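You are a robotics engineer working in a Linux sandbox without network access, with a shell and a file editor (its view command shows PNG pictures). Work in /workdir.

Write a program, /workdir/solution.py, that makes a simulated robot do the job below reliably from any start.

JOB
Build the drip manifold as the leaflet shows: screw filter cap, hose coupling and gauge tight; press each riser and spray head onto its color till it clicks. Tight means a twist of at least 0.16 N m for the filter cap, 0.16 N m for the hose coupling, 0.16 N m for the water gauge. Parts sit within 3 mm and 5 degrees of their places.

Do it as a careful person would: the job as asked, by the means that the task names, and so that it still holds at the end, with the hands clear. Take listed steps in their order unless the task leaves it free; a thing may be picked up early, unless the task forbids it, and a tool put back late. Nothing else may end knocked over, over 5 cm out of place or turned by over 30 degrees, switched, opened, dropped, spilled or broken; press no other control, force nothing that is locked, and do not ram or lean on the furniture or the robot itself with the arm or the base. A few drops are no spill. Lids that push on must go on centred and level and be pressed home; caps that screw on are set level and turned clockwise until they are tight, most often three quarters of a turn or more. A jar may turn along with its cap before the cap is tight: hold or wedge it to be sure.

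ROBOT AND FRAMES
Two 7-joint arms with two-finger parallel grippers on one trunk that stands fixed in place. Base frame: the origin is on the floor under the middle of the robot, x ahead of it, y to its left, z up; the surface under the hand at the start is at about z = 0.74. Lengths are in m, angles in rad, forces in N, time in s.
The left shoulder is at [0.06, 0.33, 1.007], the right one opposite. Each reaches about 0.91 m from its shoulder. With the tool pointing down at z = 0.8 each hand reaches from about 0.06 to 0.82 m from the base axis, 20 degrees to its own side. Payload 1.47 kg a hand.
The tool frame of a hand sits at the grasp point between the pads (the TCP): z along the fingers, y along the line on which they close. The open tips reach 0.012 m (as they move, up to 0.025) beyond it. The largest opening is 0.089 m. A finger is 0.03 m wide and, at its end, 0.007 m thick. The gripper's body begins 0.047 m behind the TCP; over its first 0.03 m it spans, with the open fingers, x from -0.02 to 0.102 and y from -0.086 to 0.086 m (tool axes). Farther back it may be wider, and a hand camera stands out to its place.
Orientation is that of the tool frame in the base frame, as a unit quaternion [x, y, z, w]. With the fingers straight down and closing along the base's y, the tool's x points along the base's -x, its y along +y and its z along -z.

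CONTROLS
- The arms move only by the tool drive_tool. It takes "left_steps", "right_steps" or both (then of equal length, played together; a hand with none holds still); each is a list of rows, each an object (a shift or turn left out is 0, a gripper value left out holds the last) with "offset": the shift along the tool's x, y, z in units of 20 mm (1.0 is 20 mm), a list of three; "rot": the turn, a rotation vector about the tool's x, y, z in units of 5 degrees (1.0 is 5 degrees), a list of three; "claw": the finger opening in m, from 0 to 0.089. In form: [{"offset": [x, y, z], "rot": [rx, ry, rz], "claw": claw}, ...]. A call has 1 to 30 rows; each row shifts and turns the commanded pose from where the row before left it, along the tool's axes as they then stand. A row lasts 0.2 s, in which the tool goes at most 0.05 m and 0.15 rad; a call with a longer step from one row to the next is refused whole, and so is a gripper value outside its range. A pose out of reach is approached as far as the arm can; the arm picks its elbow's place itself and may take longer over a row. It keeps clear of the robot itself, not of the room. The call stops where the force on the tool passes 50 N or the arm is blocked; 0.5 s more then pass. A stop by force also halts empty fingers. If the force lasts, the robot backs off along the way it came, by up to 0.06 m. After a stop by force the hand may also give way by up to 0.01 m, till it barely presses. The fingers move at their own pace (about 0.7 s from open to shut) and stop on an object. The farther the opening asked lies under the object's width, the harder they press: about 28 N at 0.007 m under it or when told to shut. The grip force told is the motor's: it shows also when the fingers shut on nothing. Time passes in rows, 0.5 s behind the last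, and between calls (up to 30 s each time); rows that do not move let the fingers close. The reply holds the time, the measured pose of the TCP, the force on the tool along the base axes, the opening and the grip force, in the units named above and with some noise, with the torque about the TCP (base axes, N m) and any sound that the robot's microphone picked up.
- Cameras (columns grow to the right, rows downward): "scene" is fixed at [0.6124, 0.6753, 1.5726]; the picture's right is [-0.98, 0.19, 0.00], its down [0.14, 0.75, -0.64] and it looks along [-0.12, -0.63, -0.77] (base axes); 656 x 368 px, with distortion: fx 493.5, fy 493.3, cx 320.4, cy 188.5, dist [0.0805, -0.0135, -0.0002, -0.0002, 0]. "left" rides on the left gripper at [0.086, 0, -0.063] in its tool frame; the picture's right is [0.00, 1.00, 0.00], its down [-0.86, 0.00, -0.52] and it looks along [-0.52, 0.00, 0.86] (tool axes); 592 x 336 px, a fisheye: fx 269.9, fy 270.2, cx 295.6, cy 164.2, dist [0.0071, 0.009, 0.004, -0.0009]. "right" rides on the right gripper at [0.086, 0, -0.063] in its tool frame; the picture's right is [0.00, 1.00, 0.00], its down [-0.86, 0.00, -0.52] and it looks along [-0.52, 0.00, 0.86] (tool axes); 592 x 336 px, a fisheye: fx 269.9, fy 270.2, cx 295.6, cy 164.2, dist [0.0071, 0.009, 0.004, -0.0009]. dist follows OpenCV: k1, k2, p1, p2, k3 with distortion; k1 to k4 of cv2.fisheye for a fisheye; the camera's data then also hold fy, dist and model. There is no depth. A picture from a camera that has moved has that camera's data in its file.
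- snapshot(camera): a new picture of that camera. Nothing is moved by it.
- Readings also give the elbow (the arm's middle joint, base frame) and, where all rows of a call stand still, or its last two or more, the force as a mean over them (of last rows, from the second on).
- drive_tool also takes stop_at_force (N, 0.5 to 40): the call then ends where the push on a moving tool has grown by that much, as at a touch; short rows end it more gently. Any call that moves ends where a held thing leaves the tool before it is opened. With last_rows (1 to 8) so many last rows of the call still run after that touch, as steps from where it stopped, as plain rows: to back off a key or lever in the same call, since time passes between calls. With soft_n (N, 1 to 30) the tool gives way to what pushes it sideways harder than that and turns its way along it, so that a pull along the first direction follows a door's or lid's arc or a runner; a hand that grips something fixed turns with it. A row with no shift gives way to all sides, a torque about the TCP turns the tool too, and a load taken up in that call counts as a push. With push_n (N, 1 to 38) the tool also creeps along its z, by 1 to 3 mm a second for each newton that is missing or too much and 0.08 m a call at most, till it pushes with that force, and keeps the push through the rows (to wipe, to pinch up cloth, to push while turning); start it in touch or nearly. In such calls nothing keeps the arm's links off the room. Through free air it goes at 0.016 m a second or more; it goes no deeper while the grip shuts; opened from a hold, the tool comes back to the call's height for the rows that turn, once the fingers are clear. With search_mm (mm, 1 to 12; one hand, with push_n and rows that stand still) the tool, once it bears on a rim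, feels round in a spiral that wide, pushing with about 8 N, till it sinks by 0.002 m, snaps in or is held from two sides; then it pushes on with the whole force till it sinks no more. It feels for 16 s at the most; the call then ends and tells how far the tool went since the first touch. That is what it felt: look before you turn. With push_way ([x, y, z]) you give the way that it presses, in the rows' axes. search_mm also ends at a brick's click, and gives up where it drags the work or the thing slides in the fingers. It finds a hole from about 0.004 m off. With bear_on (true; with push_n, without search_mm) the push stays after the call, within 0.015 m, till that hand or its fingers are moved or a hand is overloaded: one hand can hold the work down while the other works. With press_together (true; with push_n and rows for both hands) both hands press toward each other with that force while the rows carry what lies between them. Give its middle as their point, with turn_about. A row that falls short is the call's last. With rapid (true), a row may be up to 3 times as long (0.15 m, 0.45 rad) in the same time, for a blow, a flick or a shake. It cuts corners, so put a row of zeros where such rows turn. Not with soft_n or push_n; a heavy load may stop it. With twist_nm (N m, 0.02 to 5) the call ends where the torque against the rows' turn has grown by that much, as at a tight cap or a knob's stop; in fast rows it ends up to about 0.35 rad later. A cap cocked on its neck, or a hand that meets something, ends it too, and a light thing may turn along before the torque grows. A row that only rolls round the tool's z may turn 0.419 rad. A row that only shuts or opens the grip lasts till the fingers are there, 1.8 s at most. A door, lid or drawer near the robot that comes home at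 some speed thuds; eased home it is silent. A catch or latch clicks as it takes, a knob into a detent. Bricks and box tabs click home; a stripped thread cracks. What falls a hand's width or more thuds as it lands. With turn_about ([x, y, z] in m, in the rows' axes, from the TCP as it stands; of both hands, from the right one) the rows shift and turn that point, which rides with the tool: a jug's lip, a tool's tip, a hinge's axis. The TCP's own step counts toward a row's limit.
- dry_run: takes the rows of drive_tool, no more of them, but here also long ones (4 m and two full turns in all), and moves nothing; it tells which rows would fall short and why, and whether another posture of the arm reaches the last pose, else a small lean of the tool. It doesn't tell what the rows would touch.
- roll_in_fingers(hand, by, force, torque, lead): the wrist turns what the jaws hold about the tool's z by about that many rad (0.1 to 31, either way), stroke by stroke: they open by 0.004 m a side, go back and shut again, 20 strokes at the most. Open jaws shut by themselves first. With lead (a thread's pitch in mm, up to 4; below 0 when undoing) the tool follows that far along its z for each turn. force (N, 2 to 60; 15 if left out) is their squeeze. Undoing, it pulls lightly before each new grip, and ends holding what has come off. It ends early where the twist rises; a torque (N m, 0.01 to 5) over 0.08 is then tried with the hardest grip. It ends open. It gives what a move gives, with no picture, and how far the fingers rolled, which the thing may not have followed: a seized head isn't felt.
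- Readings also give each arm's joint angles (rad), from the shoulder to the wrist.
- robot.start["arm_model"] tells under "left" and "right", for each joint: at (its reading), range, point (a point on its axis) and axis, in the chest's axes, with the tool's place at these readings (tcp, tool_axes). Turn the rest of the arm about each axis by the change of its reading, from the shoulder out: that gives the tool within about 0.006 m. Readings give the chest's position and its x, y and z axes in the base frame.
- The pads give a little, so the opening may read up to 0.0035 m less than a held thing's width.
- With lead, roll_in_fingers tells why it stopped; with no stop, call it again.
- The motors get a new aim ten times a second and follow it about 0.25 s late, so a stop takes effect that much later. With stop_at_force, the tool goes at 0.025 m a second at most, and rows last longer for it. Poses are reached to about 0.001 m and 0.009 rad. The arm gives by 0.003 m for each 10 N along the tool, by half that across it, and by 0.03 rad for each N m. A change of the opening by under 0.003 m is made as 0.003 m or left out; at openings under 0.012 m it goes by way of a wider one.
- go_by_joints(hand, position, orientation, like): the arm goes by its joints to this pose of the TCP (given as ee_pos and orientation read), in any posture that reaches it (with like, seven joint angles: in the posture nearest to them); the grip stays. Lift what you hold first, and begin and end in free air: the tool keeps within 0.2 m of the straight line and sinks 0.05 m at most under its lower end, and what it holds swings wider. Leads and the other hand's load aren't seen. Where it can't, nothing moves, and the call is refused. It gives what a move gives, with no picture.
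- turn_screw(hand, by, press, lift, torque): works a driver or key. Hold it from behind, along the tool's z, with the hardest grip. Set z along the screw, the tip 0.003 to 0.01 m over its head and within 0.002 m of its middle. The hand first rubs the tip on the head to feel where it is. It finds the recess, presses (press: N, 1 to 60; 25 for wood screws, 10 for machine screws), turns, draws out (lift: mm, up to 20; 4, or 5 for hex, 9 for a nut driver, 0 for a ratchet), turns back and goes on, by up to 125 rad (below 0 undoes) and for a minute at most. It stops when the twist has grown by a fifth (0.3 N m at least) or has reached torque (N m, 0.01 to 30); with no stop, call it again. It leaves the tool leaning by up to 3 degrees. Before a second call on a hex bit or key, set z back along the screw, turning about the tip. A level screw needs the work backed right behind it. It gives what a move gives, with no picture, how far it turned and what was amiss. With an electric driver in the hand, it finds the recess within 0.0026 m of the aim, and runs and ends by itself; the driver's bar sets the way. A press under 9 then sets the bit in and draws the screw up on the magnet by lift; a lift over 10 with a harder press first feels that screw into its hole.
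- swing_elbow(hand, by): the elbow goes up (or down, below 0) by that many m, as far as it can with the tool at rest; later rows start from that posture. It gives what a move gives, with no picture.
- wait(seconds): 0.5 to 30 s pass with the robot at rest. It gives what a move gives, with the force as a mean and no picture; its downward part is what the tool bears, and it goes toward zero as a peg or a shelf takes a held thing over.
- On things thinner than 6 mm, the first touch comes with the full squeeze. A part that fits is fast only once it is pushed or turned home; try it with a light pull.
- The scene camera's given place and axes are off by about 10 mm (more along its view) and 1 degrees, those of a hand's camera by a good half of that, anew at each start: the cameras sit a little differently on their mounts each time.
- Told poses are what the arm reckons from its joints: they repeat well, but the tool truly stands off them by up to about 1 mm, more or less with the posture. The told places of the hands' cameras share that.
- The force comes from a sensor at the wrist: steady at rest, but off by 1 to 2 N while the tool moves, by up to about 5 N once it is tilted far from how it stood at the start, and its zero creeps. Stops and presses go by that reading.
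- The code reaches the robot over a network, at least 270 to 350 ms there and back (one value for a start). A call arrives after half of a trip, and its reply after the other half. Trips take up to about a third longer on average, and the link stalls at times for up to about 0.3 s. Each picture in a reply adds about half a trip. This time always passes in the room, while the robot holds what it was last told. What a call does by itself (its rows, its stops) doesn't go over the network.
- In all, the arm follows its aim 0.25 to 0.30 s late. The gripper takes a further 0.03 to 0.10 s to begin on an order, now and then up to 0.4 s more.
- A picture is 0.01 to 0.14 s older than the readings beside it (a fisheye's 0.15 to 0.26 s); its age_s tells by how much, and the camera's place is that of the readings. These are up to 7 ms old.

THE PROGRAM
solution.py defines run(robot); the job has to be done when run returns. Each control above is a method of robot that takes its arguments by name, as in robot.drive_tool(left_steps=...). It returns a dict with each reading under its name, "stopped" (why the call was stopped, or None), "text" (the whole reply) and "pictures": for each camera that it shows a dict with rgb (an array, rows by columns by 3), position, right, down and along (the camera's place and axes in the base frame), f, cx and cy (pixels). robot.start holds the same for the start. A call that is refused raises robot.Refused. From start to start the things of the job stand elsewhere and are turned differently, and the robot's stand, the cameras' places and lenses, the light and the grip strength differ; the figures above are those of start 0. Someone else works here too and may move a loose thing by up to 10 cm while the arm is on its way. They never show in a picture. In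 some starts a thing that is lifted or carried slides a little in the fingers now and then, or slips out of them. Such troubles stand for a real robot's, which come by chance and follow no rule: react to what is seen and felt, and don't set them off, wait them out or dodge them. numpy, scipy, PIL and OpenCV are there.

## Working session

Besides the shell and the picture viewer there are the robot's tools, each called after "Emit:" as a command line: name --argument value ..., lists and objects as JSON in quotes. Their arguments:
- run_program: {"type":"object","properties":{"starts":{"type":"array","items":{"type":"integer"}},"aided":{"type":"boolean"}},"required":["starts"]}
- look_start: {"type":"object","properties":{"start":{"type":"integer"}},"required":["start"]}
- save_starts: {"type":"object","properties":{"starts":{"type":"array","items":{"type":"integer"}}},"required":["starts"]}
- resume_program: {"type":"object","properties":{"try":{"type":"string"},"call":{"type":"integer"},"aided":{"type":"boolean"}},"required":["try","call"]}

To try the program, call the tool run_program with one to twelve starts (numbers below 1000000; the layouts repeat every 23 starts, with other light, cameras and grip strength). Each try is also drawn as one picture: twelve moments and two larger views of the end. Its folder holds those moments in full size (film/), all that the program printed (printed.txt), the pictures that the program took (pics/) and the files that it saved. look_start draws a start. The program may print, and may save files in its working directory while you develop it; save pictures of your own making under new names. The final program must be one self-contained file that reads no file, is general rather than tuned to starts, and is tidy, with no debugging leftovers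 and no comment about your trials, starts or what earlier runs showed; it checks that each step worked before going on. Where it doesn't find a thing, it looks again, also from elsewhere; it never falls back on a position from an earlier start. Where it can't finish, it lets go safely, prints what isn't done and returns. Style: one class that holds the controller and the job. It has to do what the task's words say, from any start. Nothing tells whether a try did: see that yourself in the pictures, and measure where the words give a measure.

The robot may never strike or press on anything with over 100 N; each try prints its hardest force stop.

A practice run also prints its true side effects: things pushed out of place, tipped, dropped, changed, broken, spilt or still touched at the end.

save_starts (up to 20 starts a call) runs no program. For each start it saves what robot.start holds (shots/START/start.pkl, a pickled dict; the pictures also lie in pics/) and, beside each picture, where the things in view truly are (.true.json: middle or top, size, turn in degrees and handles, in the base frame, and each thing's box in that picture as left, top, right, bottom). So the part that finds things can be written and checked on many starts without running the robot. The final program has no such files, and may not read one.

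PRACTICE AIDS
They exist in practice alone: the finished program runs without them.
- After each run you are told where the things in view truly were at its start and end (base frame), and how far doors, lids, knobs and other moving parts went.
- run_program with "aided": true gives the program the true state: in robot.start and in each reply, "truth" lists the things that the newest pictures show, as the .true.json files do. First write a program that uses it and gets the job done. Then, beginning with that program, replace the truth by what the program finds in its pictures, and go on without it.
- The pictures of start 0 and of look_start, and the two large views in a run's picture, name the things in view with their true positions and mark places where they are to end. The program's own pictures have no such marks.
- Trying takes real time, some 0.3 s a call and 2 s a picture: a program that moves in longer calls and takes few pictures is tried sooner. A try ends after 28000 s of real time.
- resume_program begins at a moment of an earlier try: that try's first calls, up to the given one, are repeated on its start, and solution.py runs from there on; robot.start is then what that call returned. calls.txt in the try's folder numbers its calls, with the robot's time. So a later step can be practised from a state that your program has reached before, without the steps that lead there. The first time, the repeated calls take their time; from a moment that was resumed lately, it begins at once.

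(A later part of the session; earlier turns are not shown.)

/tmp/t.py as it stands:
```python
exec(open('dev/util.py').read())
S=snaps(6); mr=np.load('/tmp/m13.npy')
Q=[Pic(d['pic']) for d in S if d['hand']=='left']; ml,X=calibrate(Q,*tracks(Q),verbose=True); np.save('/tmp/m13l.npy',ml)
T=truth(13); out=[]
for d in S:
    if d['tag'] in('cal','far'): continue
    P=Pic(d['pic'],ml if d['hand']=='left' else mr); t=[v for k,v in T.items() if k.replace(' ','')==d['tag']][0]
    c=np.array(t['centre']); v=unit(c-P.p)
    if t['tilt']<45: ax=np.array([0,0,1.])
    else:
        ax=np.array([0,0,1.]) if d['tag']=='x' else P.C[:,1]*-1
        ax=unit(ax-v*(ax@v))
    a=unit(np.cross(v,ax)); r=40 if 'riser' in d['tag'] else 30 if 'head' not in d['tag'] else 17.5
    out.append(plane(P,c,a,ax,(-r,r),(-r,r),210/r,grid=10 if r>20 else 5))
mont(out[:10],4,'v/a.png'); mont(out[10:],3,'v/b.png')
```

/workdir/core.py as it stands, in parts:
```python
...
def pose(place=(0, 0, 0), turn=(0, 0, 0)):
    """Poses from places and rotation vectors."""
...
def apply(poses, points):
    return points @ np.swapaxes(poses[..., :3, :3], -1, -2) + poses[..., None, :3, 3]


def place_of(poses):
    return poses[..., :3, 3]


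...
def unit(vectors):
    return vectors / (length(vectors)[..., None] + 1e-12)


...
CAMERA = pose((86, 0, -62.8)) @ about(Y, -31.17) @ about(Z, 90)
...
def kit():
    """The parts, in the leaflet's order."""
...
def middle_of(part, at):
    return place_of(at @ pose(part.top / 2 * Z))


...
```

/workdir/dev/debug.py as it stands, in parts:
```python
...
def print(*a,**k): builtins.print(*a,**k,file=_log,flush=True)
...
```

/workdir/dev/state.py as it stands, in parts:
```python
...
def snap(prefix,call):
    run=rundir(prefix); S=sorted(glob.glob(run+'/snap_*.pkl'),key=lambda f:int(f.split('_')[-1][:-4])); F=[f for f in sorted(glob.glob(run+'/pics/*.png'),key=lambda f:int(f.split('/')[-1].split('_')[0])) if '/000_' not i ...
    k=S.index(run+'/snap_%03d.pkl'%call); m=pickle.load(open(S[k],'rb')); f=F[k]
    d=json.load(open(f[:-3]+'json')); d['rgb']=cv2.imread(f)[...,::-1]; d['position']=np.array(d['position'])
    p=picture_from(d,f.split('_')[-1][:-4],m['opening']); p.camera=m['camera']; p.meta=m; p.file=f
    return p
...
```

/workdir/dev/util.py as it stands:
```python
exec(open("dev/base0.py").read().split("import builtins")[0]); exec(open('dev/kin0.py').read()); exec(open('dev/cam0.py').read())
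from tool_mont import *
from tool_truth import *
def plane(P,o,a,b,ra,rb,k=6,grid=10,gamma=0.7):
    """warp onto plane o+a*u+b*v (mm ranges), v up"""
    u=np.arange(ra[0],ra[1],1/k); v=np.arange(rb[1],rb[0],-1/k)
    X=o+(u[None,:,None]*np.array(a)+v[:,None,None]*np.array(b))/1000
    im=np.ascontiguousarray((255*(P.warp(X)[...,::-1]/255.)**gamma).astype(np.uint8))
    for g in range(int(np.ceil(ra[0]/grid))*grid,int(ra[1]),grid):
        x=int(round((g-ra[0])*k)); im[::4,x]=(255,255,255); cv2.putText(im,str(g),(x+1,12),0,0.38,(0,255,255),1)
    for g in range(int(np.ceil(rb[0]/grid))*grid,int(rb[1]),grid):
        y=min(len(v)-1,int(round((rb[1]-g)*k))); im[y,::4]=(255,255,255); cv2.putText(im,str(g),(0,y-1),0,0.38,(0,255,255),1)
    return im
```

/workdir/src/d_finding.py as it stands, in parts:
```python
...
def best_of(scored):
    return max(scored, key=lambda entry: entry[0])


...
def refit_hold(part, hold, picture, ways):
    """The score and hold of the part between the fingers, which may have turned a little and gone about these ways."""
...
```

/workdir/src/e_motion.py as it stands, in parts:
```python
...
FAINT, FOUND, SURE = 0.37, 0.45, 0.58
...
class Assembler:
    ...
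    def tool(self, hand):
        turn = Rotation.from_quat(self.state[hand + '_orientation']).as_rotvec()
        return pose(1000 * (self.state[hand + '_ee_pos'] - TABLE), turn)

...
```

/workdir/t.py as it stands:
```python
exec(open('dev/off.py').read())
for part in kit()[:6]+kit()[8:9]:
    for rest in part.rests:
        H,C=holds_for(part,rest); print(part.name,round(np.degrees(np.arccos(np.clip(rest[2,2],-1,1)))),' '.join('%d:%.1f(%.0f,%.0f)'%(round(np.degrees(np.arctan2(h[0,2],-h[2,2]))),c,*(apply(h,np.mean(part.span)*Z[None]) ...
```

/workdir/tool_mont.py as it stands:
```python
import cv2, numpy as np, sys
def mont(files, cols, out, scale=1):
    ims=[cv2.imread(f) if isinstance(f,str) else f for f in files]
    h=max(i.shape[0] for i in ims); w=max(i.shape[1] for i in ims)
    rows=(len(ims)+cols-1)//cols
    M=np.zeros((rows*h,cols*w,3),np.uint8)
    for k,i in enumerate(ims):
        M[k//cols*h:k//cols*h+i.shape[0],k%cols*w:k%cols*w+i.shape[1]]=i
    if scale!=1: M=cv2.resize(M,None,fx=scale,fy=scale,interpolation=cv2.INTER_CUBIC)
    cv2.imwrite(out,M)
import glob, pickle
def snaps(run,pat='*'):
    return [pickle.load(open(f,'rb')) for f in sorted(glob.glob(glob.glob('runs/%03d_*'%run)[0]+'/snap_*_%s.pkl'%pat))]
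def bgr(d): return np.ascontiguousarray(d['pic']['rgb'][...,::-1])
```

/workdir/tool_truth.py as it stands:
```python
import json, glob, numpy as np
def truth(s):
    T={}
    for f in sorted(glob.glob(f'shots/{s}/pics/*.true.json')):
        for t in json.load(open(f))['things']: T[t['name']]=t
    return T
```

```bash
cd /workdir && cat dev/debug.py dev/state.py dev/edit.py; cat dev/retest.py; cat lg
```

```text
# ======== development only
import resource, builtins, time, pickle, traceback
_log=open('log.txt','w')
def print(*a,**k): builtins.print(*a,**k,file=_log,flush=True)
np.set_printoptions(linewidth=220,suppress=True,precision=2)
_R=Record(n=0,A=None,T={},part=None)
def _c(t): return (1000*(np.array(t['centre'])-TABLE)).round(1)
def _d(a,b):
    m=inverse(a)@b; return np.r_[place_of(m),np.degrees(turn_of(m))]
def _wrap(name,fmt):
    f=globals()[name]
    def g(*a,**k):
        r=f(*a,**k); print('     ',name,*fmt(a,r)); return r
    globals()[name]=g
_wrap('search',lambda a,r:(a[0].name,'%.2f'%r[0],None if r[1] is None else (middle_of(a[0],r[1]),r[1][:3,2])))
_wrap('confirm',lambda a,r:('%.2f'%r[0],middle_of(a[0],r[1]),'moved',middle_of(a[0],r[1])-middle_of(a[0],a[1]),'axis',r[1][:3,2],round(a[1][:3,2]@r[1][:3,2],3)))
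_wrap('refit',lambda a,r:('%.2f'%r[0],_d(a[1],r[1])[[0,1,2,5]],'at',r[1][:2,3],'%.2f'%np.degrees(turn_of(r[1])[2])))
_wrap('calibrate',lambda a,r:('%.2f'%r[2],place_of(r[0]),*(_d(np.eye(4),m) for m in r[1].values())))
_rh=refit_hold
def refit_hold(*a): r=_rh(*a); _R.H.append(r); return r
class Proxy:
    def __init__(s,r): s.r=r; s.start=r.start; s.Refused=r.Refused
    def __getattr__(s,name):
        def f(**k):
            _R.n+=1; r=getattr(s.r,name)(**k)
            if name=='dry_run' and 'fall short' in r['text']: print(_R.n,'dry_run',r['text'][:400].replace('\n',' '))
            elif name=='snapshot':
                T={t['name']:t for t in r.get('truth',())}; _R.T.update(T); _R.now=T; m=T.get('drip manifold'); t=_R.part and T.get(_R.part.name)
                print(_R.n,'snapshot',k['camera'],*(['TRUE man',_c(m)[:2],m['yaw']] if m else []),*(['TRUE part',_c(t),t['yaw'],t['tilt']] if t else []))
            elif name!='dry_run':
                h=k.get('hand') or [x for x in HANDS if x+'_steps' in k][0]
                extra=[l for l in r['text'].split('\n') if l and not l.startswith(('left','right','chest','time','stops so far'))]
                print(_R.n,h[0],len(k.get(h+'_steps',())),{a:(round(b,2) if isinstance(b,float) else b) for a,b in k.items() if 'steps' not in a and a not in('push_way','soft_n')} or '','t',r['time'],(1000*(r[h+'_ee_pos']-TABLE)).round(1),'F',np.array(r[h+'_wrist_force']),'T',np.array(r[h+'_torque']),'w %.1f'%(1000*r[h+'_width']),'q',np.array(r[h+'_joint angles']) if len(k.get(h+'_steps',()))>8 else r[h+'_joint angles'][6],extra or '')
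            return r
        return f
class Debug(Assembler):
    def advance(s,part):
        _R.part=part
        print('==',part.name,part.state,'call',_R.n,'t',s.state['time'],'cpu %.0f'%time.process_time())
        pickle.dump({k:v for k,v in vars(s).items() if k not in('robot','state','table','clutter','survey','fit')},open('state_%03d.pkl'%_R.n,'wb'))
        return Assembler.advance(s,part)
    def survey(s):
        Assembler.survey(s); pickle.dump((np.packbits(s.table),np.packbits(s.clutter>0)),open('maps.pkl','wb'))
    def snapshot(s,hand):
        p=Assembler.snapshot(s,hand)
        pickle.dump(dict(opening=s.opening(hand),camera=p.camera,manifold=s.manifold,held=s.held and (s.held.part.name,s.held.hold),parts={q.name:(q.state,q.at) for q in s.parts}),open('snap_%03d.pkl'%_R.n,'wb'))
        return p
    def check_hold(s,p):
        h=s.held; part=h.part; old=h.hold; _R.H=[]; Assembler.check_hold(s,p); t=_R.now.get(part.name)
        print('      hold',np.array([e[0] for e in _R.H]),middle_of(part,h.hold)-middle_of(part,old),'%.1f'%np.degrees(turn_of(h.hold@inverse(old)))[1],'SLID' if len(_R.H)>4 else '',*(['true-old',apply(inverse(p.tool),_c(t)[None])[0]-middle_of(part,old),'tilt %.0f'%np.degrees(np.arccos(min(1,(p.tool@old)[2,2]))),t['tilt']] if t else []))
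    def choose_pick(s,part):
        w=Assembler.choose_pick(s,part); print('   pick',w.hand,'width',w.width,round(w.opening-w.width),'slant',round(np.degrees(np.arctan2(w.hold[0,2],-w.hold[2,2]))),'direct',w.direct,'clutter',w.clutter,'z',w.tool[:3,2],w.joints); return w
    def choose_stroke(s,part):
        w=Assembler.choose_stroke(s,part); print('   stroke',w.hand,'slant',round(np.degrees(np.arctan2(w.hold[0,2],-w.hold[2,2]))),'angle %.2f'%w.angle,w.joints); return w
    def choose_place(s,maps):
        r=Assembler.choose_place(s,maps); print('   place',middle_of(s.held.part,r[0]),r[0][:3,2],'z',r[1][:3,2]); return r
    def push_down(s,hand,force,bias):
        Assembler.push_down(s,hand,force,bias)
        if s.held: p=s.held.part; print('      foot',place_of(inverse(s.over_port(p,p.rim))@pose(s.foot())),'tilt %.1f'%np.degrees(np.arccos(min(1,(s.tool(hand)@s.held.hold)[2,2]))))
def run(robot):
    _R.A=A=Debug(Proxy(robot))
    try:
        if RESUME:
            vars(A).update(pickle.load(open(RESUME+'/state_%03d.pkl'%CALL,'rb'))); t,c=pickle.load(open(RESUME+'/maps.pkl','rb')); _R.n=CALL
            for old,new in zip(A.parts,kit()): vars(old).update({k:v for k,v in vars(new).items() if k not in('state','at','turned')})
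            A.table=np.unpackbits(t)[:SPOTS[...,0].size].reshape(SPOTS.shape[:2])>0; A.clutter=np.int16(55)*np.unpackbits(c).reshape(MAP_SIZE); A.survey=lambda:pickle.dump((t,c),open('maps.pkl','wb'))
            pass
        A.build()
    except Exception: print(traceback.format_exc())
    print('END t',A.state['time'],'cpu %.0f'%time.process_time(),'rss',resource.getrusage(0).ru_maxrss//1024)
    builtins.print(''.join(l for l in open('log.txt') if l.startswith(('Setback','Giving','Not done','The mani','END','Trying','Traceback')))[-500:])
# offline Assembler from a saved state: A=load('021_start0',call=None)
import glob,json,pickle,time,os
exec(open('core.py').read())
from tool_mont import mont
from tool_truth import truth
np.set_printoptions(linewidth=200,suppress=True,precision=2)
def rundir(p): return sorted(glob.glob('runs/'+p+'*'),key=len)[0]
class Fake:
    def __init__(s,start): s.start=start; s.Refused=KeyError
def load(prefix,call=None):
    run=rundir(prefix); s=int(run.split('start')[1])%23
    A=Assembler(Fake(pickle.load(open(f'shots/{s}/start.pkl','rb'))))
    f=sorted(glob.glob(run+'/state_*.pkl'),key=lambda f:int(f.split('_')[-1][:-4]))[-1] if call is None else run+'/state_%03d.pkl'%call
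    vars(A).update(pickle.load(open(f,'rb'))); t,c=pickle.load(open(run+'/maps.pkl','rb'))
    for old,new in zip(A.parts,kit()): vars(old).update({k:v for k,v in vars(new).items() if k not in('state','at')})
    A.table=np.unpackbits(t)[:SPOTS[...,0].size].reshape(SPOTS.shape[:2])>0; A.clutter=np.int16(55)*np.unpackbits(c).reshape(MAP_SIZE)
    A.P={p.name:p for p in A.parts}
    return A
def topmap(A,centre=None,r=None,k=1):
    h=heights_of(A.things()); im=np.full(h.shape+(3,),60,np.uint8)
    im[np.kron(A.table,np.ones((2,2)))>0]=(150,180,200); im[A.clutter>0]=(200,120,200)
    c=cv2.applyColorMap(np.uint8(np.clip(h*2,0,255)),cv2.COLORMAP_JET); im[h>0]=c[h>0]
    if centre is not None:
        i,j=cells_of(np.array(centre,float)); r=int(r/2); im=im[max(i-r,0):i+r,max(j-r,0):j+r]
    return cv2.resize(np.ascontiguousarray(im[::-1,::-1]),None,fx=k,fy=k,interpolation=cv2.INTER_NEAREST)
def snap(prefix,call):
    run=rundir(prefix); S=sorted(glob.glob(run+'/snap_*.pkl'),key=lambda f:int(f.split('_')[-1][:-4])); F=[f for f in sorted(glob.glob(run+'/pics/*.png'),key=lambda f:int(f.split('/')[-1].split('_')[0])) if '/000_' not in f and 'scene' not in f]
    k=S.index(run+'/snap_%03d.pkl'%call); m=pickle.load(open(S[k],'rb')); f=F[k]
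    d=json.load(open(f[:-3]+'json')); d['rgb']=cv2.imread(f)[...,::-1]; d['position']=np.array(d['position'])
    p=picture_from(d,f.split('_')[-1][:-4],m['opening']); p.camera=m['camera']; p.meta=m; p.file=f
    return p
def bgr(p): return np.ascontiguousarray(p.rgb[...,::-1])
def draw(picture,shape,at,k=4,roi=None,in_the_way=(),size=None):
    e=outline(shape,inverse(picture.camera)@at,picture,in_the_way)
    im=np.clip(picture.rgb*picture.gains*175,0,255).astype(np.uint8)[...,::-1]
    if not len(e.points): return np.zeros((size or 50,size or 50,3),np.uint8)
    lo=e.pixels.min(0)-8; hi=e.pixels.max(0)+8
    if roi is not None: c=project(picture,apply(inverse(picture.camera)@at,np.array([roi[0]],float)))[0]; lo=c-roi[1]; hi=c+roi[1]
    if size: c=(lo+hi)/2; r=(hi-lo).max()/2; lo=c-r; hi=c+r; k=size/(2*r)
    out=cv2.warpAffine(np.ascontiguousarray(im),np.array([[k,0,-k*lo[0]],[0,k,-k*lo[1]]]),tuple(int(round(v)) for v in (hi-lo)*k),flags=cv2.INTER_CUBIC)
    miss,w=search_edges(picture,e,2)
    for u,ww in zip(e.pixels,w): cv2.circle(out,tuple(int(round(v*8)) for v in (u-lo)*k),9,(255,255,255) if ww>.4 else (255,0,255),-1,cv2.LINE_AA,3)
    return out
def survey_pics(prefix):
    run=rundir(prefix); first=min(int(f.split('_')[-1][:-4]) for f in glob.glob(run+'/state_*.pkl')); A=load(prefix,first)
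    P=[snap(prefix,c) for c in sorted(int(f.split('_')[-1][:-4]) for f in glob.glob(run+'/snap_*.pkl')) if c<=first]
    for p in P: p.camera=p.told@A.mounts[p.hand]
    return A,P
def tpose(t): return pose((*(1000*np.array(t['centre'][:2])),0))@about(Z,t['yaw'])
def set_joints(A,hand,q,opening=None):
    A.state=dict(A.state); t=forward(A.arms[hand],np.array([q],float))[0][0]
    A.state[hand+'_joint angles']=np.array(q); A.state[hand+'_ee_pos']=place_of(t)/1000+TABLE; A.state[hand+'_orientation']=Rotation.from_matrix(t[:3,:3]).as_quat()
    if opening is not None: A.state[hand+'_width']=opening/1000
    return t
def why_routes(A,hand,maps,goal,joints):
    import inspect
    src=open('core.py').read(); i=src.index('    def routes('); j=src.index('    def follow(')
    import textwrap; code=textwrap.dedent(src[i:j]).replace("        if reached.all() and not intrusion","        print(level,'unreached',np.flatnonzero(~reached),'of',len(reached),'hit',np.flatnonzero(intrusion(maps,points,2))[[0,-1]] if intrusion(maps,points,2).any() else '',len(points),intrusion(maps,points,2).max().round())\n        if reached.all() and not intrusion")
    g=dict(globals()); exec(code,g); return g['routes'](A,hand,maps,goal,joints)
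import re
def sub(f,a,b,n=1):
    s=open('/workdir/src/'+f+'.py').read(); assert s.count(a)>=1,(f,a); assert n!=1 or s.count(a)==1,(f,a,s.count(a)); open('/workdir/src/'+f+'.py','w').write(s.replace(a,b))
def between(f,a,b,new):
    s=open('/workdir/src/'+f+'.py').read(); i=s.index(a); j=s.index(b,i+1) if b else len(s); open('/workdir/src/'+f+'.py','w').write(s[:i]+new+s[j:])

_fit=Assembler.fit
def _retest(s,part):
    _R.part=part
    stroke=s.choose_stroke(part); hand=stroke.hand
    first=lambda foot: s.over_port(part,foot)@stroke.spin@inverse(stroke.hold)
    s.make_way_for(hand); s.travel(hand,s.relief(),first(part.seat+25),stroke.joints,stroke.opening)
    p=s.snapshot(hand); s.check_manifold(p); s.move(hand,first(part.home),p.tool,step=10,stop_at_force=5)
    idle=s.twist(hand); s.take_hold(stroke); out=[]
    for k in range(8):
        s.snapshot(hand); t=_R.now.get(part.name); out.append((round(s.twist(hand)-idle,3),t and t['yaw']))
        if out[-1][0]>.17: break
        s.turn(stroke,0.012)
    s.grip(hand,stroke.opening); s.lift(hand,45); print('RETEST',part.name,out)
def fit(s,part):
    r=_fit(s,part)
    if r and part.name=='water gauge':
        for q in s.parts[1:4]: s.attempt(_retest,s,q)
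    return r
Debug.fit=fit
#!/bin/bash
# lg RUN [from-call to-call] : compact log
f=$(ls -d /workdir/runs/$1*|head -1)/log.txt
awk -v a=${2:-0} -v b=${3:-99999} '{ if ($1 ~ /^[0-9]+$/) n=$1+0; else if ($1=="==") {for(i=1;i<=NF;i++) if($i=="call") n=$(i+1)+0.5}; if (n>=a && n<=b) print }' $f | sed -E 's/ T \[[^]]*\]//; s/ q -?[0-9.]+ ?$//; s/ +/ /g; s/\[ /[/g; s/ \]/]/g; s/ snapshot (left|right)//; s/stop_at_force/saf/' | cut -c1-${W:-190}
```

```bash
cd /workdir && cat v/t.py; grep -n "slipped" runs/0*/log.txt | cut -c1-140; ls runs | tail -30
```

```text
import glob,re,collections
import numpy as np
for f in sorted(glob.glob('runs/02[1-9]*/log.txt')):
    part=None; first=False
    for l in open(f):
        if l.startswith('=='): m=re.match(r'== (.*) (\w+) call (\d+)',l); part=m[1]; call=m[3]; first=True
        m=re.search(r'pick (\w+) width \S+ \d+ slant (-?\d+)',l)
        if m: slant=m[2]
        if l.strip().startswith('hold') and 'true-old' in l:
            v=[np.array(x.split(),float) for x in re.findall(r'\[(.*?)\]',l)]
            if first and (np.linalg.norm(v[-1])>3.6 or 'SLID' in l): print(f.split('/')[1][:12],call,part,slant,re.sub(' +',' ',l.strip())[5:])
            first=False
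runs/021_start2/log.txt:242:Setback: the water gauge slipped from the fingers.
runs/022_start46/log.txt:367:Setback: the water gauge slipped from the fingers.
runs/022_start47/log.txt:359:Setback: the yellow riser slipped from the fingers.
runs/022_start50/log.txt:479:Setback: the red spray head slipped from the fingers.
runs/022_start52/log.txt:676:Setback: the yellow spray head slipped from the fingers.
runs/027_start17/log.txt:181:Setback: the hose coupling slipped from the fingers.
runs/027_start17/log.txt:201:Setback: the hose coupling slipped from the fingers.
runs/027_start47/log.txt:163:Setback: the hose coupling slipped from the fingers.
runs/029_start17/log.txt:514:Setback: the green riser slipped from the fingers.
runs/029_start20/log.txt:231:Setback: the water gauge slipped from the fingers.
runs/029_start47/log.txt:745:Setback: the blue spray head slipped from the fingers.
024_start52
025_start10
025_start11
025_start12
025_start14
025_start8
025_start9
026_start12
027_start15
027_start16
027_start17
027_start18
027_start19
027_start20
027_start21
027_start22
027_start47
027_start50
028_start18
028_start8
029_start17
029_start19
029_start20
029_start35
029_start47
029_start53
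029_start69
029_start71
029_start72
029_start74
```

```bash
cd /workdir && for r in 021_start2 022_start46 022_start47 022_start50 022_start52 027_start17 027_start47 029_start17 029_start20 029_start47; do echo "--- $r"; grep -B4 "slipped" runs/$r/log.txt | sed -E 's/ T \[[^]]*\]//; s/ q .*\] \[/ [/; s/ +/ /g' | cut -c1-260; done; sed -i 's/part=None; first=False/part=None; first=False; slant=None/' v/t.py; ./py v/t.py | cut -c1-200
```

```text
--- 021_start2
201 l 4 {'stop_at_force': 5} t 385.3 [477.2 381.2 44.5] F [-0.1 0.3 0.6] w 53.2 q -1.414 
202 l 1 t 387.1 [477.2 381.3 44.7] F [-0.2 0.3 0.4] w 42.0 q -1.415 
203 snapshot left TRUE man [569. 116.] -95.0 TRUE part [477. 381. 19.] 179.0 0
204 l 4 t 389.4 [477.8 381.8 99.9] F [-0.2 0.6 0.5] w 17.3 q -1.337 ['stopped in row 4 (left hand): the held thing left the tool; the commanded pose is now the measured one']
Setback: the water gauge slipped from the fingers.
--- 022_start46
328 l 4 {'stop_at_force': 5} t 654.2 [503.8 84.1 47.3] F [0.1 0.9 0.5] w 53.2 q -1.606 
329 l 1 t 656.2 [503.9 84.2 47.6] F [0.1 0.8 0.7] w 42.0 q -1.606 
330 snapshot left TRUE man [682. -12.] -135.0 TRUE part [504. 82. 19.] 14.0 0
331 l 4 t 658.3 [503.7 84.1 102.4] F [-0.1 0.9 0.1] w 8.4 q -1.536 ['stopped in row 4 (left hand): the held thing left the tool; the commanded pose is now the measured one']
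Setback: the water gauge slipped from the fingers.
--- 022_start47
299 r 4 {'stop_at_force': 5} t 598.3 [ 653.8 -332.9 72.3] F [ 0.1 -0.8 0.4] w 22.8 q -0.265 
300 r 1 t 599.5 [ 653.7 -332.8 72.3] F [-0.1 -0.6 0.6] w 12.8 q -0.265 
301 snapshot right TRUE man [683. -85.] -90.0 TRUE part [ 653. -333. 48.] -93.0 0
302 r 4 t 601.9 [ 653.1 -332.4 127.2] F [-0.1 -0.7 0.3] w 0.0 q -0.234 ['stopped in row 4 (right hand): the held thing left the tool; the commanded pose is now the measured one']
Setback: the yellow riser slipped from the fingers.
--- 022_start50
394 l 4 t 749.6 [ 598.7 -187.6 85.1] F [-0.4 0.2 0.1] w 16.8 q -1.555 
== red spray head held call 394 t 749.6 cpu 21
 place [504.4 -36. 8.3] [1. 0. 0.] z [ 0. 0.34 -0.94]
396 l 12 t 753.5 [507.8 -57.5 110.5] F [-0.4 0.6 0.9] w 0.0 ['heard: thud', 'stopped in row 10 (left hand): the held thing left the tool; the commanded pose is now the measured one']
Setback: the red spray head slipped from the fingers.
--- 022_start52
518 snapshot left TRUE man [629. -33.] -91.0 TRUE part [ 468. -206. 9.] 2.0 94
519 l 4 t 918.8 [ 467.9 -209.4 83.6] F [-0.5 0.2 -0.3] w 16.8 q -0.51 
== yellow spray head held call 519 t 918.8 cpu 28
521 l 23 t 922.0 [ 537.4 -133. 200.3] F [-0.7 -0.1 -0.1] w 8.0 ['stopped in row 10 (left hand): the held thing left the tool; the commanded pose is now the measured one']
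Setback: the yellow spray head slipped from the fingers.
--- 027_start17
145 l 4 {'stop_at_force': 5} t 277.9 [628. 325.1 29.4] F [0. 0.8 0.4] w 40.9 q 2.473 
146 l 1 t 279.1 [628.2 325.3 29.7] F [-0.2 1.3 0.5] w 30.1 q 2.471 
147 snapshot left TRUE man [637. 24.] -90.0 TRUE part [623. 327. 13.] 171.0 104
148 l 4 t 281.3 [627.7 325. 84.8] F [0.1 0.7 0.5] w 0.0 q 2.566 ['stopped in row 4 (left hand): the held thing left the tool; the commanded pose is now the measured one']
Setback: the hose coupling slipped from the fingers.
--
160 l 4 {'stop_at_force': 5} t 305.6 [647.8 323.9 30.3] F [0.1 0.6 0. ] w 41.2 q -2.827 
161 l 1 t 307.1 [647.7 324. 30.2] F [0. 0.9 0.1] w 29.2 q -2.827 
162 snapshot left TRUE man [637. 24.] -90.0 TRUE part [644. 326. 13.] 149.0 104
163 l 4 t 309.1 [647.4 323.7 85.6] F [-0.2 0.8 0.4] w 0.0 q -2.84 ['stopped in row 4 (left hand): the held thing left the tool; the commanded pose is now the measured one']
Setback: the hose coupling slipped from the fingers.
--- 027_start47
134 l 4 {'stop_at_force': 5} t 257.7 [555.4 -82.3 32.2] F [0.3 0.1 0.2] w 40.8 q 1.742 
135 l 1 t 259.1 [555.4 -82.2 32.3] F [0.3 0.2 0.2] w 30.0 q 1.742 
136 snapshot left TRUE man [682. -86.] -90.0 TRUE part [555. -79. 13.] 108.0 104
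137 l 4 t 261.3 [554.9 -81.2 87.3] F [0.6 0.2 0. ] w 0.0 q 1.843 ['stopped in row 4 (left hand): the held thing left the tool; the commanded pose is now the measured one']
Setback: the hose coupling slipped from the fingers.
--- 029_start17
411 r 4 {'stop_at_force': 5} t 750.5 [ 447.9 -206.8 87.3] F [ 0.1 0.2 -0.1] w 22.9 q 2.161 
412 r 1 t 751.8 [ 447.8 -206.8 87.4] F [0.2 0.4 0. ] w 12.8 q 2.161 
413 snapshot right TRUE man [635. 26.] -92.0 TRUE part [ 448. -207. 55.] -94.0 0
414 r 4 t 754.0 [ 447.8 -206.6 141.9] F [ 0. 0.4 -0.2] w 0.0 q 2.143 ['stopped in row 4 (right hand): the held thing left the tool; the commanded pose is now the measured one']
Setback: the green riser slipped from the fingers.
--- 029_start20
191 l 4 {'stop_at_force': 5} t 384.9 [466.2 304.6 39.9] F [0.4 0.2 0.2] w 53.2 q -1.946 
192 l 1 t 386.8 [465.9 304.8 40.7] F [0.4 0.3 0.1] w 41.6 q -1.948 
193 snapshot left TRUE man [633. -70.] -91.0 TRUE part [466. 305. 19.] -177.0 0
194 l 4 t 388.8 [466. 304.5 96.3] F [ 0.3 0.4 -0.1] w 14.7 q -2.133 ['stopped in row 4 (left hand): the held thing left the tool; the commanded pose is now the measured one']
Setback: the water gauge slipped from the fingers.
--- 029_start47
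605 r 4 {'stop_at_force': 5} t 1107.0 [626.7 215.4 31.3] F [-0.2 -1.1 0.6] w 28.0 q -0.552 
606 r 1 t 1108.2 [626.7 215.3 30.6] F [-0.2 -0.9 0.3] w 16.8 q -0.552 
607 snapshot right TRUE man [683. -86.] -90.0 TRUE part [626. 214. 9.] 173.0 90
608 r 4 t 1110.5 [626.4 216. 86.3] F [-0.3 -0.6 0.2] w 0.0 q -0.536 ['stopped in row 4 (right hand): the held thing left the tool; the commanded pose is now the measured one']
Setback: the blue spray head slipped from the fingers.
021_start0 180 hose coupling None 0.63/0.73 [-2.07 0.18 1.73] -0.1 SLID true-old [-0.31 -0.06 1.47] tilt 0 1
022_start46 577 yellow spray head -100 0.38/0.57 [-3.33 0.3 -0.3 ] 0.3 SLID true-old [-1.17 -0.23 -2.85] tilt 0 2
022_start50 149 hose coupling 75 0.62/0.70 [-0.75 0.38 2.3 ] -0.9 true-old [ 1.89 -0.88 3.45] tilt 0 4
022_start51 258 red riser 90 0.51/0.63 [-1.77 0.7 0.48] -0.2 SLID true-old [0.29 1.02 0.44] tilt 0 1
022_start52 413 yellow spray head -85 0.43/0.56 [-2.71 1.35 2.2 ] -0.2 SLID true-old [-0.63 0.67 -1.17] tilt 0 0
025_start9 526 green spray head -85 [0.66 0.3 0.65 0.33 0.65] [0.03 0.32 3.63] -0.4 SLID true-old [ 2.38 -0.14 1.04] tilt 0 0
027_start20 418 red riser 90 [0.61 0.49 0.19 0.17 0.62] [-2.45 0.04 -0.03] 0.2 SLID true-old [ 0.81 -0.3 1. ] tilt 0 1
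027_start20 434 red riser 90 [0.62 0.26 0.21 0.15] [ 0. -0.01 0. ] -0.0 true-old [ 3.82 -0.02 1.03] tilt 0 1
027_start20 442 red riser 90 [0.61 0.28 0.26 0.15] [0. 0.01 0. ] -0.0 true-old [ 3.55 -0.01 0.83] tilt 0 1
027_start20 458 red riser 90 [0.62 0.51 0.24 0.14 0.61] [-1.87 0.04 -0.33] 0.1 SLID true-old [ 1.85 -0.37 0.98] tilt 0 1
027_start20 755 green spray head -80 [0.66 0.53 0.35 0.38 0.61] [-0.19 0.2 -2.59] 0.4 SLID true-old [-3.63 0.86 -1.44] tilt 0 2
027_start20 821 green spray head -85 [0.66 0.5 0.3 0.25 0.65] [-0.17 0.46 -2.46] 0.1 SLID true-old [-2.8 0.55 -1.24] tilt 0 4
027_start20 883 green spray head -80 [0.65 0.52 0.32 0.3 0.63] [-0.18 0.09 -1.51] 0.4 SLID true-old [-2.7 0.39 -0.06] tilt 0 3
027_start50 604 blue spray head 85 [0.74 0.46 0.7 0.43] [0. 0.18 0. ] -0.0 true-old [ 2.23 -0.35 3. ] tilt 0 1
029_start17 194 water gauge 0 [0.41 0.3 0.18 0.16 0.38] [-0.17 1.19 -3.58] -0.5 SLID true-old [-5.51 -0.74 0.1 ] tilt 0 0
029_start69 322 water gauge 10 [0.4 0.13 0.28 0.26 0.42] [ 0.01 0.58 -1.48] -0.2 SLID true-old [ 0.51 0.56 -0.44] tilt 0 1
029_start71 58 filter screen 0 [0.75 0.29 0.67 0.29 0.73] [ 0.48 -0.64 2.11] 0.7 SLID true-old [ 0.06 -1.35 2.51] tilt 0 0
029_start71 543 blue spray head -90 [0.43 0.41 0.33 0.3 0.39] [-0.02 -0.17 -3.56] -0.1 SLID true-old [-0.66 0.85 -1.23] tilt 0 7
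```

```bash
cd /workdir && cat > v/slide.py <<'EOF'
exec(open('dev/state.py').read())
import re,collections,sys
def old(part,hold,picture,new):
    sight = unit(middle_of(part, hold) - place_of(CAMERA))
    across, ends = np.cross(Y, sight), np.outer((0, part.top), Z)
    ways = np.array([3 * across, Y, 0.3 * sight])
    score, seen = refit_hold(part, hold, picture, ways)
    for by in (-8, 8, 14):
        other_score, other = refit_hold(part, pose(by * Z) @ hold, picture, ways)
        if other_score > max(score + 0.15, FOUND):
            score, seen = other_score, other
    shift = (middle_of(part, seen) - middle_of(part, hold)) * (score > 0.3)
    if score > 0.3 and np.abs((apply(seen, ends) - apply(hold, ends)) @ across).max() > 1.3:
        if not new:
            downs = [way for way in (Z, -picture.tool[2, :3]) if (shift @ across) * (way @ across) > 0.4]
            way = np.sum(downs or [Z], 0)
            slid = pose(way * (shift @ across) / (way @ across)) @ hold
            return refit_hold(part, slid, picture, np.diag((0.3 if part.top < 50 else 2, 1, 3)))[1]
        opts=[]
        for way in (X,Z):
            by=(shift@across)/(way@across)
            s,h=refit_hold(part,pose(way*by)@hold,picture,np.array([way,Y,.5*sight]))
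            opts.append((s-(new if way is Z and by<0 else 0),h))
        return best_of(opts)[1]
    return pose(shift * Y) @ hold
res=collections.defaultdict(list)
P={p.name:p for p in kit()}
for run in sorted(glob.glob('runs/029_*'))[:8]:
    pre=run.split('/')[1]; first=False
    for l in open(run+'/log.txt'):
        if l.startswith('=='): first=' held ' in l
        m=re.match(r'(\d+) snapshot',l)
        if m: call=int(m[1])
        if first and l.strip().startswith('hold') and 'true-old' in l:
            first=False
            v=[np.array(x.split(),float) for x in re.findall(r'\[(.*?)\]',l)]
            if np.linalg.norm(v[-1])>3: continue
            p=snap(pre,call); name,hold=p.meta['held']; part=P[name]
            kind=name.split()[-1]+('H' if abs(p.tool[2,2])<.5 else 'V')
            for tag,d in (('0',0*X),('-x',-5*X),('+x',5*X),('+z',5*Z),('+z3',3*Z)):
                for new in (0,.05):
                    h=old(part,pose(-d)@hold,p,new); e=place_of(p.tool@h)-place_of(p.tool@hold)
                    res[kind,tag,new].append(np.hypot(*e[:2]))
for k in sorted({k[0] for k in res}):
    print(k,len(res[k,'0',0]),*['| %s %.1f/%d -> %.1f/%d'%(t,np.median(res[k,t,0]),(np.array(res[k,t,0])>2).sum(),np.median(res[k,t,.05]),(np.array(res[k,t,.05])>2).sum()) for t in ('0','-x','+x','+z','+z3')])
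EOF
time ./py v/slide.py
```

```text
capV 8 | 0 0.3/0 -> 0.3/0 | -x 4.9/8 -> 0.6/0 | +x 4.9/8 -> 0.5/0 | +z 0.5/0 -> 0.5/0 | +z3 0.4/0 -> 0.5/0
couplingH 8 | 0 0.5/0 -> 0.5/0 | -x 0.7/0 -> 0.6/0 | +x 2.8/6 -> 0.6/0 | +z 0.8/0 -> 0.8/0 | +z3 0.8/0 -> 0.8/0
gaugeV 8 | 0 0.4/0 -> 0.4/1 | -x 5.4/8 -> 0.7/0 | +x 5.1/8 -> 1.5/3 | +z 0.4/0 -> 0.4/1 | +z3 0.6/0 -> 0.6/1
headH 26 | 0 0.3/1 -> 0.3/0 | -x 3.3/15 -> 0.3/0 | +x 3.1/25 -> 0.4/6 | +z 2.1/14 -> 0.6/2 | +z3 1.4/2 -> 0.6/2
riserH 6 | 0 0.3/0 -> 0.3/0 | -x 0.7/0 -> 0.4/0 | +x 2.3/4 -> 0.4/0 | +z 0.7/0 -> 0.5/0 | +z3 0.8/0 -> 0.5/1
riserV 22 | 0 0.2/0 -> 0.2/0 | -x 2.9/22 -> 0.5/0 | +x 2.3/18 -> 0.4/2 | +z 0.8/0 -> 0.8/4 | +z3 0.8/0 -> 0.7/3
screenV 8 | 0 0.4/0 -> 0.4/1 | -x 3.7/8 -> 0.7/1 | +x 2.9/8 -> 0.7/1 | +z 0.6/0 -> 0.6/0 | +z3 0.5/0 -> 0.6/1
real	0m39.623s
user	0m39.593s
sys	0m0.076s
```

```bash
cd /workdir && cat > v/slide.py <<'EOF'
exec(open('dev/state.py').read())
import re,collections,sys
V={'a':(.5,.05,0),'b':(1.5,.05,0),'c':(3,.05,0),'d':(1.5,.05,.015),'e':(.5,.05,.015)}
def old(part,hold,picture):
    sight = unit(middle_of(part, hold) - place_of(CAMERA))
    across, ends = np.cross(Y, sight), np.outer((0, part.top), Z)
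    ways = np.array([3 * across, Y, 0.3 * sight])
    score, seen = refit_hold(part, hold, picture, ways)
    for by in (-8, 8, 14):
        other_score, other = refit_hold(part, pose(by * Z) @ hold, picture, ways)
        if other_score > max(score + 0.15, FOUND):
            score, seen = other_score, other
    shift = (middle_of(part, seen) - middle_of(part, hold)) * (score > 0.3)
    out={}
    for k,(sp,up,down) in V.items():
      if score > 0.3 and np.abs((apply(seen, ends) - apply(hold, ends)) @ across).max() > 1.3:
        opts=[]
        for way in (X,Z):
            by=(shift@across)/(way@across)
            s,h=refit_hold(part,pose(way*by)@hold,picture,np.array([way,Y,sp*sight]))
            opts.append((s-(up if way is Z and by<0 else 0)+down*(way is Z and by>0),h))
        out[k]=best_of(opts)[1]
      else: out[k]=pose(shift * Y) @ hold
    return out
res=collections.defaultdict(list)
P={p.name:p for p in kit()}
for run in sorted(glob.glob('runs/029_*'))+sorted(glob.glob('runs/027_*'))[:5]:
    pre=run.split('/')[1]; first=False
    for l in open(run+'/log.txt'):
        if l.startswith('=='): first=' held ' in l
        m=re.match(r'(\d+) snapshot',l)
        if m: call=int(m[1])
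        if first and l.strip().startswith('hold') and 'true-old' in l:
            first=False
            v=[np.array(x.split(),float) for x in re.findall(r'\[(.*?)\]',l)]
            if np.linalg.norm(v[-1])>3: continue
            p=snap(pre,call); name,hold=p.meta['held']; part=P[name]
            kind=name.split()[-1]+('H' if abs(p.tool[2,2])<.5 else 'V')
            for tag,d in (('0',0*X),('-x',-5*X),('+x',5*X),('+z',5*Z),('+z3',3*Z),('x3',3*X),('z9',9*Z)):
                for new,h in old(part,pose(-d)@hold,p).items():
                    e=place_of(p.tool@h)-place_of(p.tool@hold)
                    res[kind,tag,new].append(np.hypot(*e[:2]))
for k in sorted({k[0] for k in res}):
    print(k,len(res[k,'0','a']),*['| %s '%t+'/'.join('%d'%(np.array(res[k,t,v])>2).sum() for v in V) for t in ('0','-x','+x','+z','+z3','x3','z9')])
for v in V: e=np.concatenate([res[k] for k in res if k[2]==v]); print(v,e.mean().round(2),(e>2).sum(),(e>1.2).sum())
EOF
time ./py v/slide.py
```

```text
capV 14 | 0 0/0/0/0/0 | -x 1/1/1/1/1 | +x 0/1/1/2/0 | +z 0/0/1/0/0 | +z3 0/0/2/0/0 | x3 4/2/3/3/4 | z9 0/0/1/0/0
couplingH 14 | 0 0/0/0/0/0 | -x 0/0/0/0/0 | +x 0/2/0/2/0 | +z 0/0/0/0/0 | +z3 0/0/0/0/0 | x3 1/0/0/0/1 | z9 0/0/0/0/0
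gaugeV 14 | 0 1/0/0/0/1 | -x 0/1/2/1/0 | +x 4/3/3/5/4 | +z 1/1/1/1/1 | +z3 3/6/5/1/2 | x3 2/3/2/6/3 | z9 0/0/2/0/0
headH 46 | 0 0/0/1/0/0 | -x 0/0/8/0/0 | +x 8/10/13/20/12 | +z 2/2/7/1/2 | +z3 2/2/9/2/2 | x3 18/14/12/19/21 | z9 3/3/8/3/3
riserH 12 | 0 0/0/0/0/0 | -x 0/0/0/0/0 | +x 0/0/0/3/0 | +z 1/1/2/1/1 | +z3 2/2/2/1/1 | x3 1/1/1/6/3 | z9 1/1/1/1/1
riserV 36 | 0 0/0/0/0/0 | -x 0/0/1/0/0 | +x 2/5/3/16/11 | +z 7/4/9/2/2 | +z3 6/6/4/3/3 | x3 3/1/0/1/7 | z9 1/2/12/0/1
screenV 15 | 0 1/0/0/0/1 | -x 1/0/0/0/1 | +x 1/1/0/1/1 | +z 0/0/1/0/0 | +z3 2/1/1/0/1 | x3 1/0/0/0/1 | z9 0/0/1/0/0
a 0.81 80 145
b 0.95 76 246
c 1.07 120 354
d 1.02 102 288
e 0.86 92 164
real	1m52.599s
user	1m52.604s
sys	0m0.100s
```

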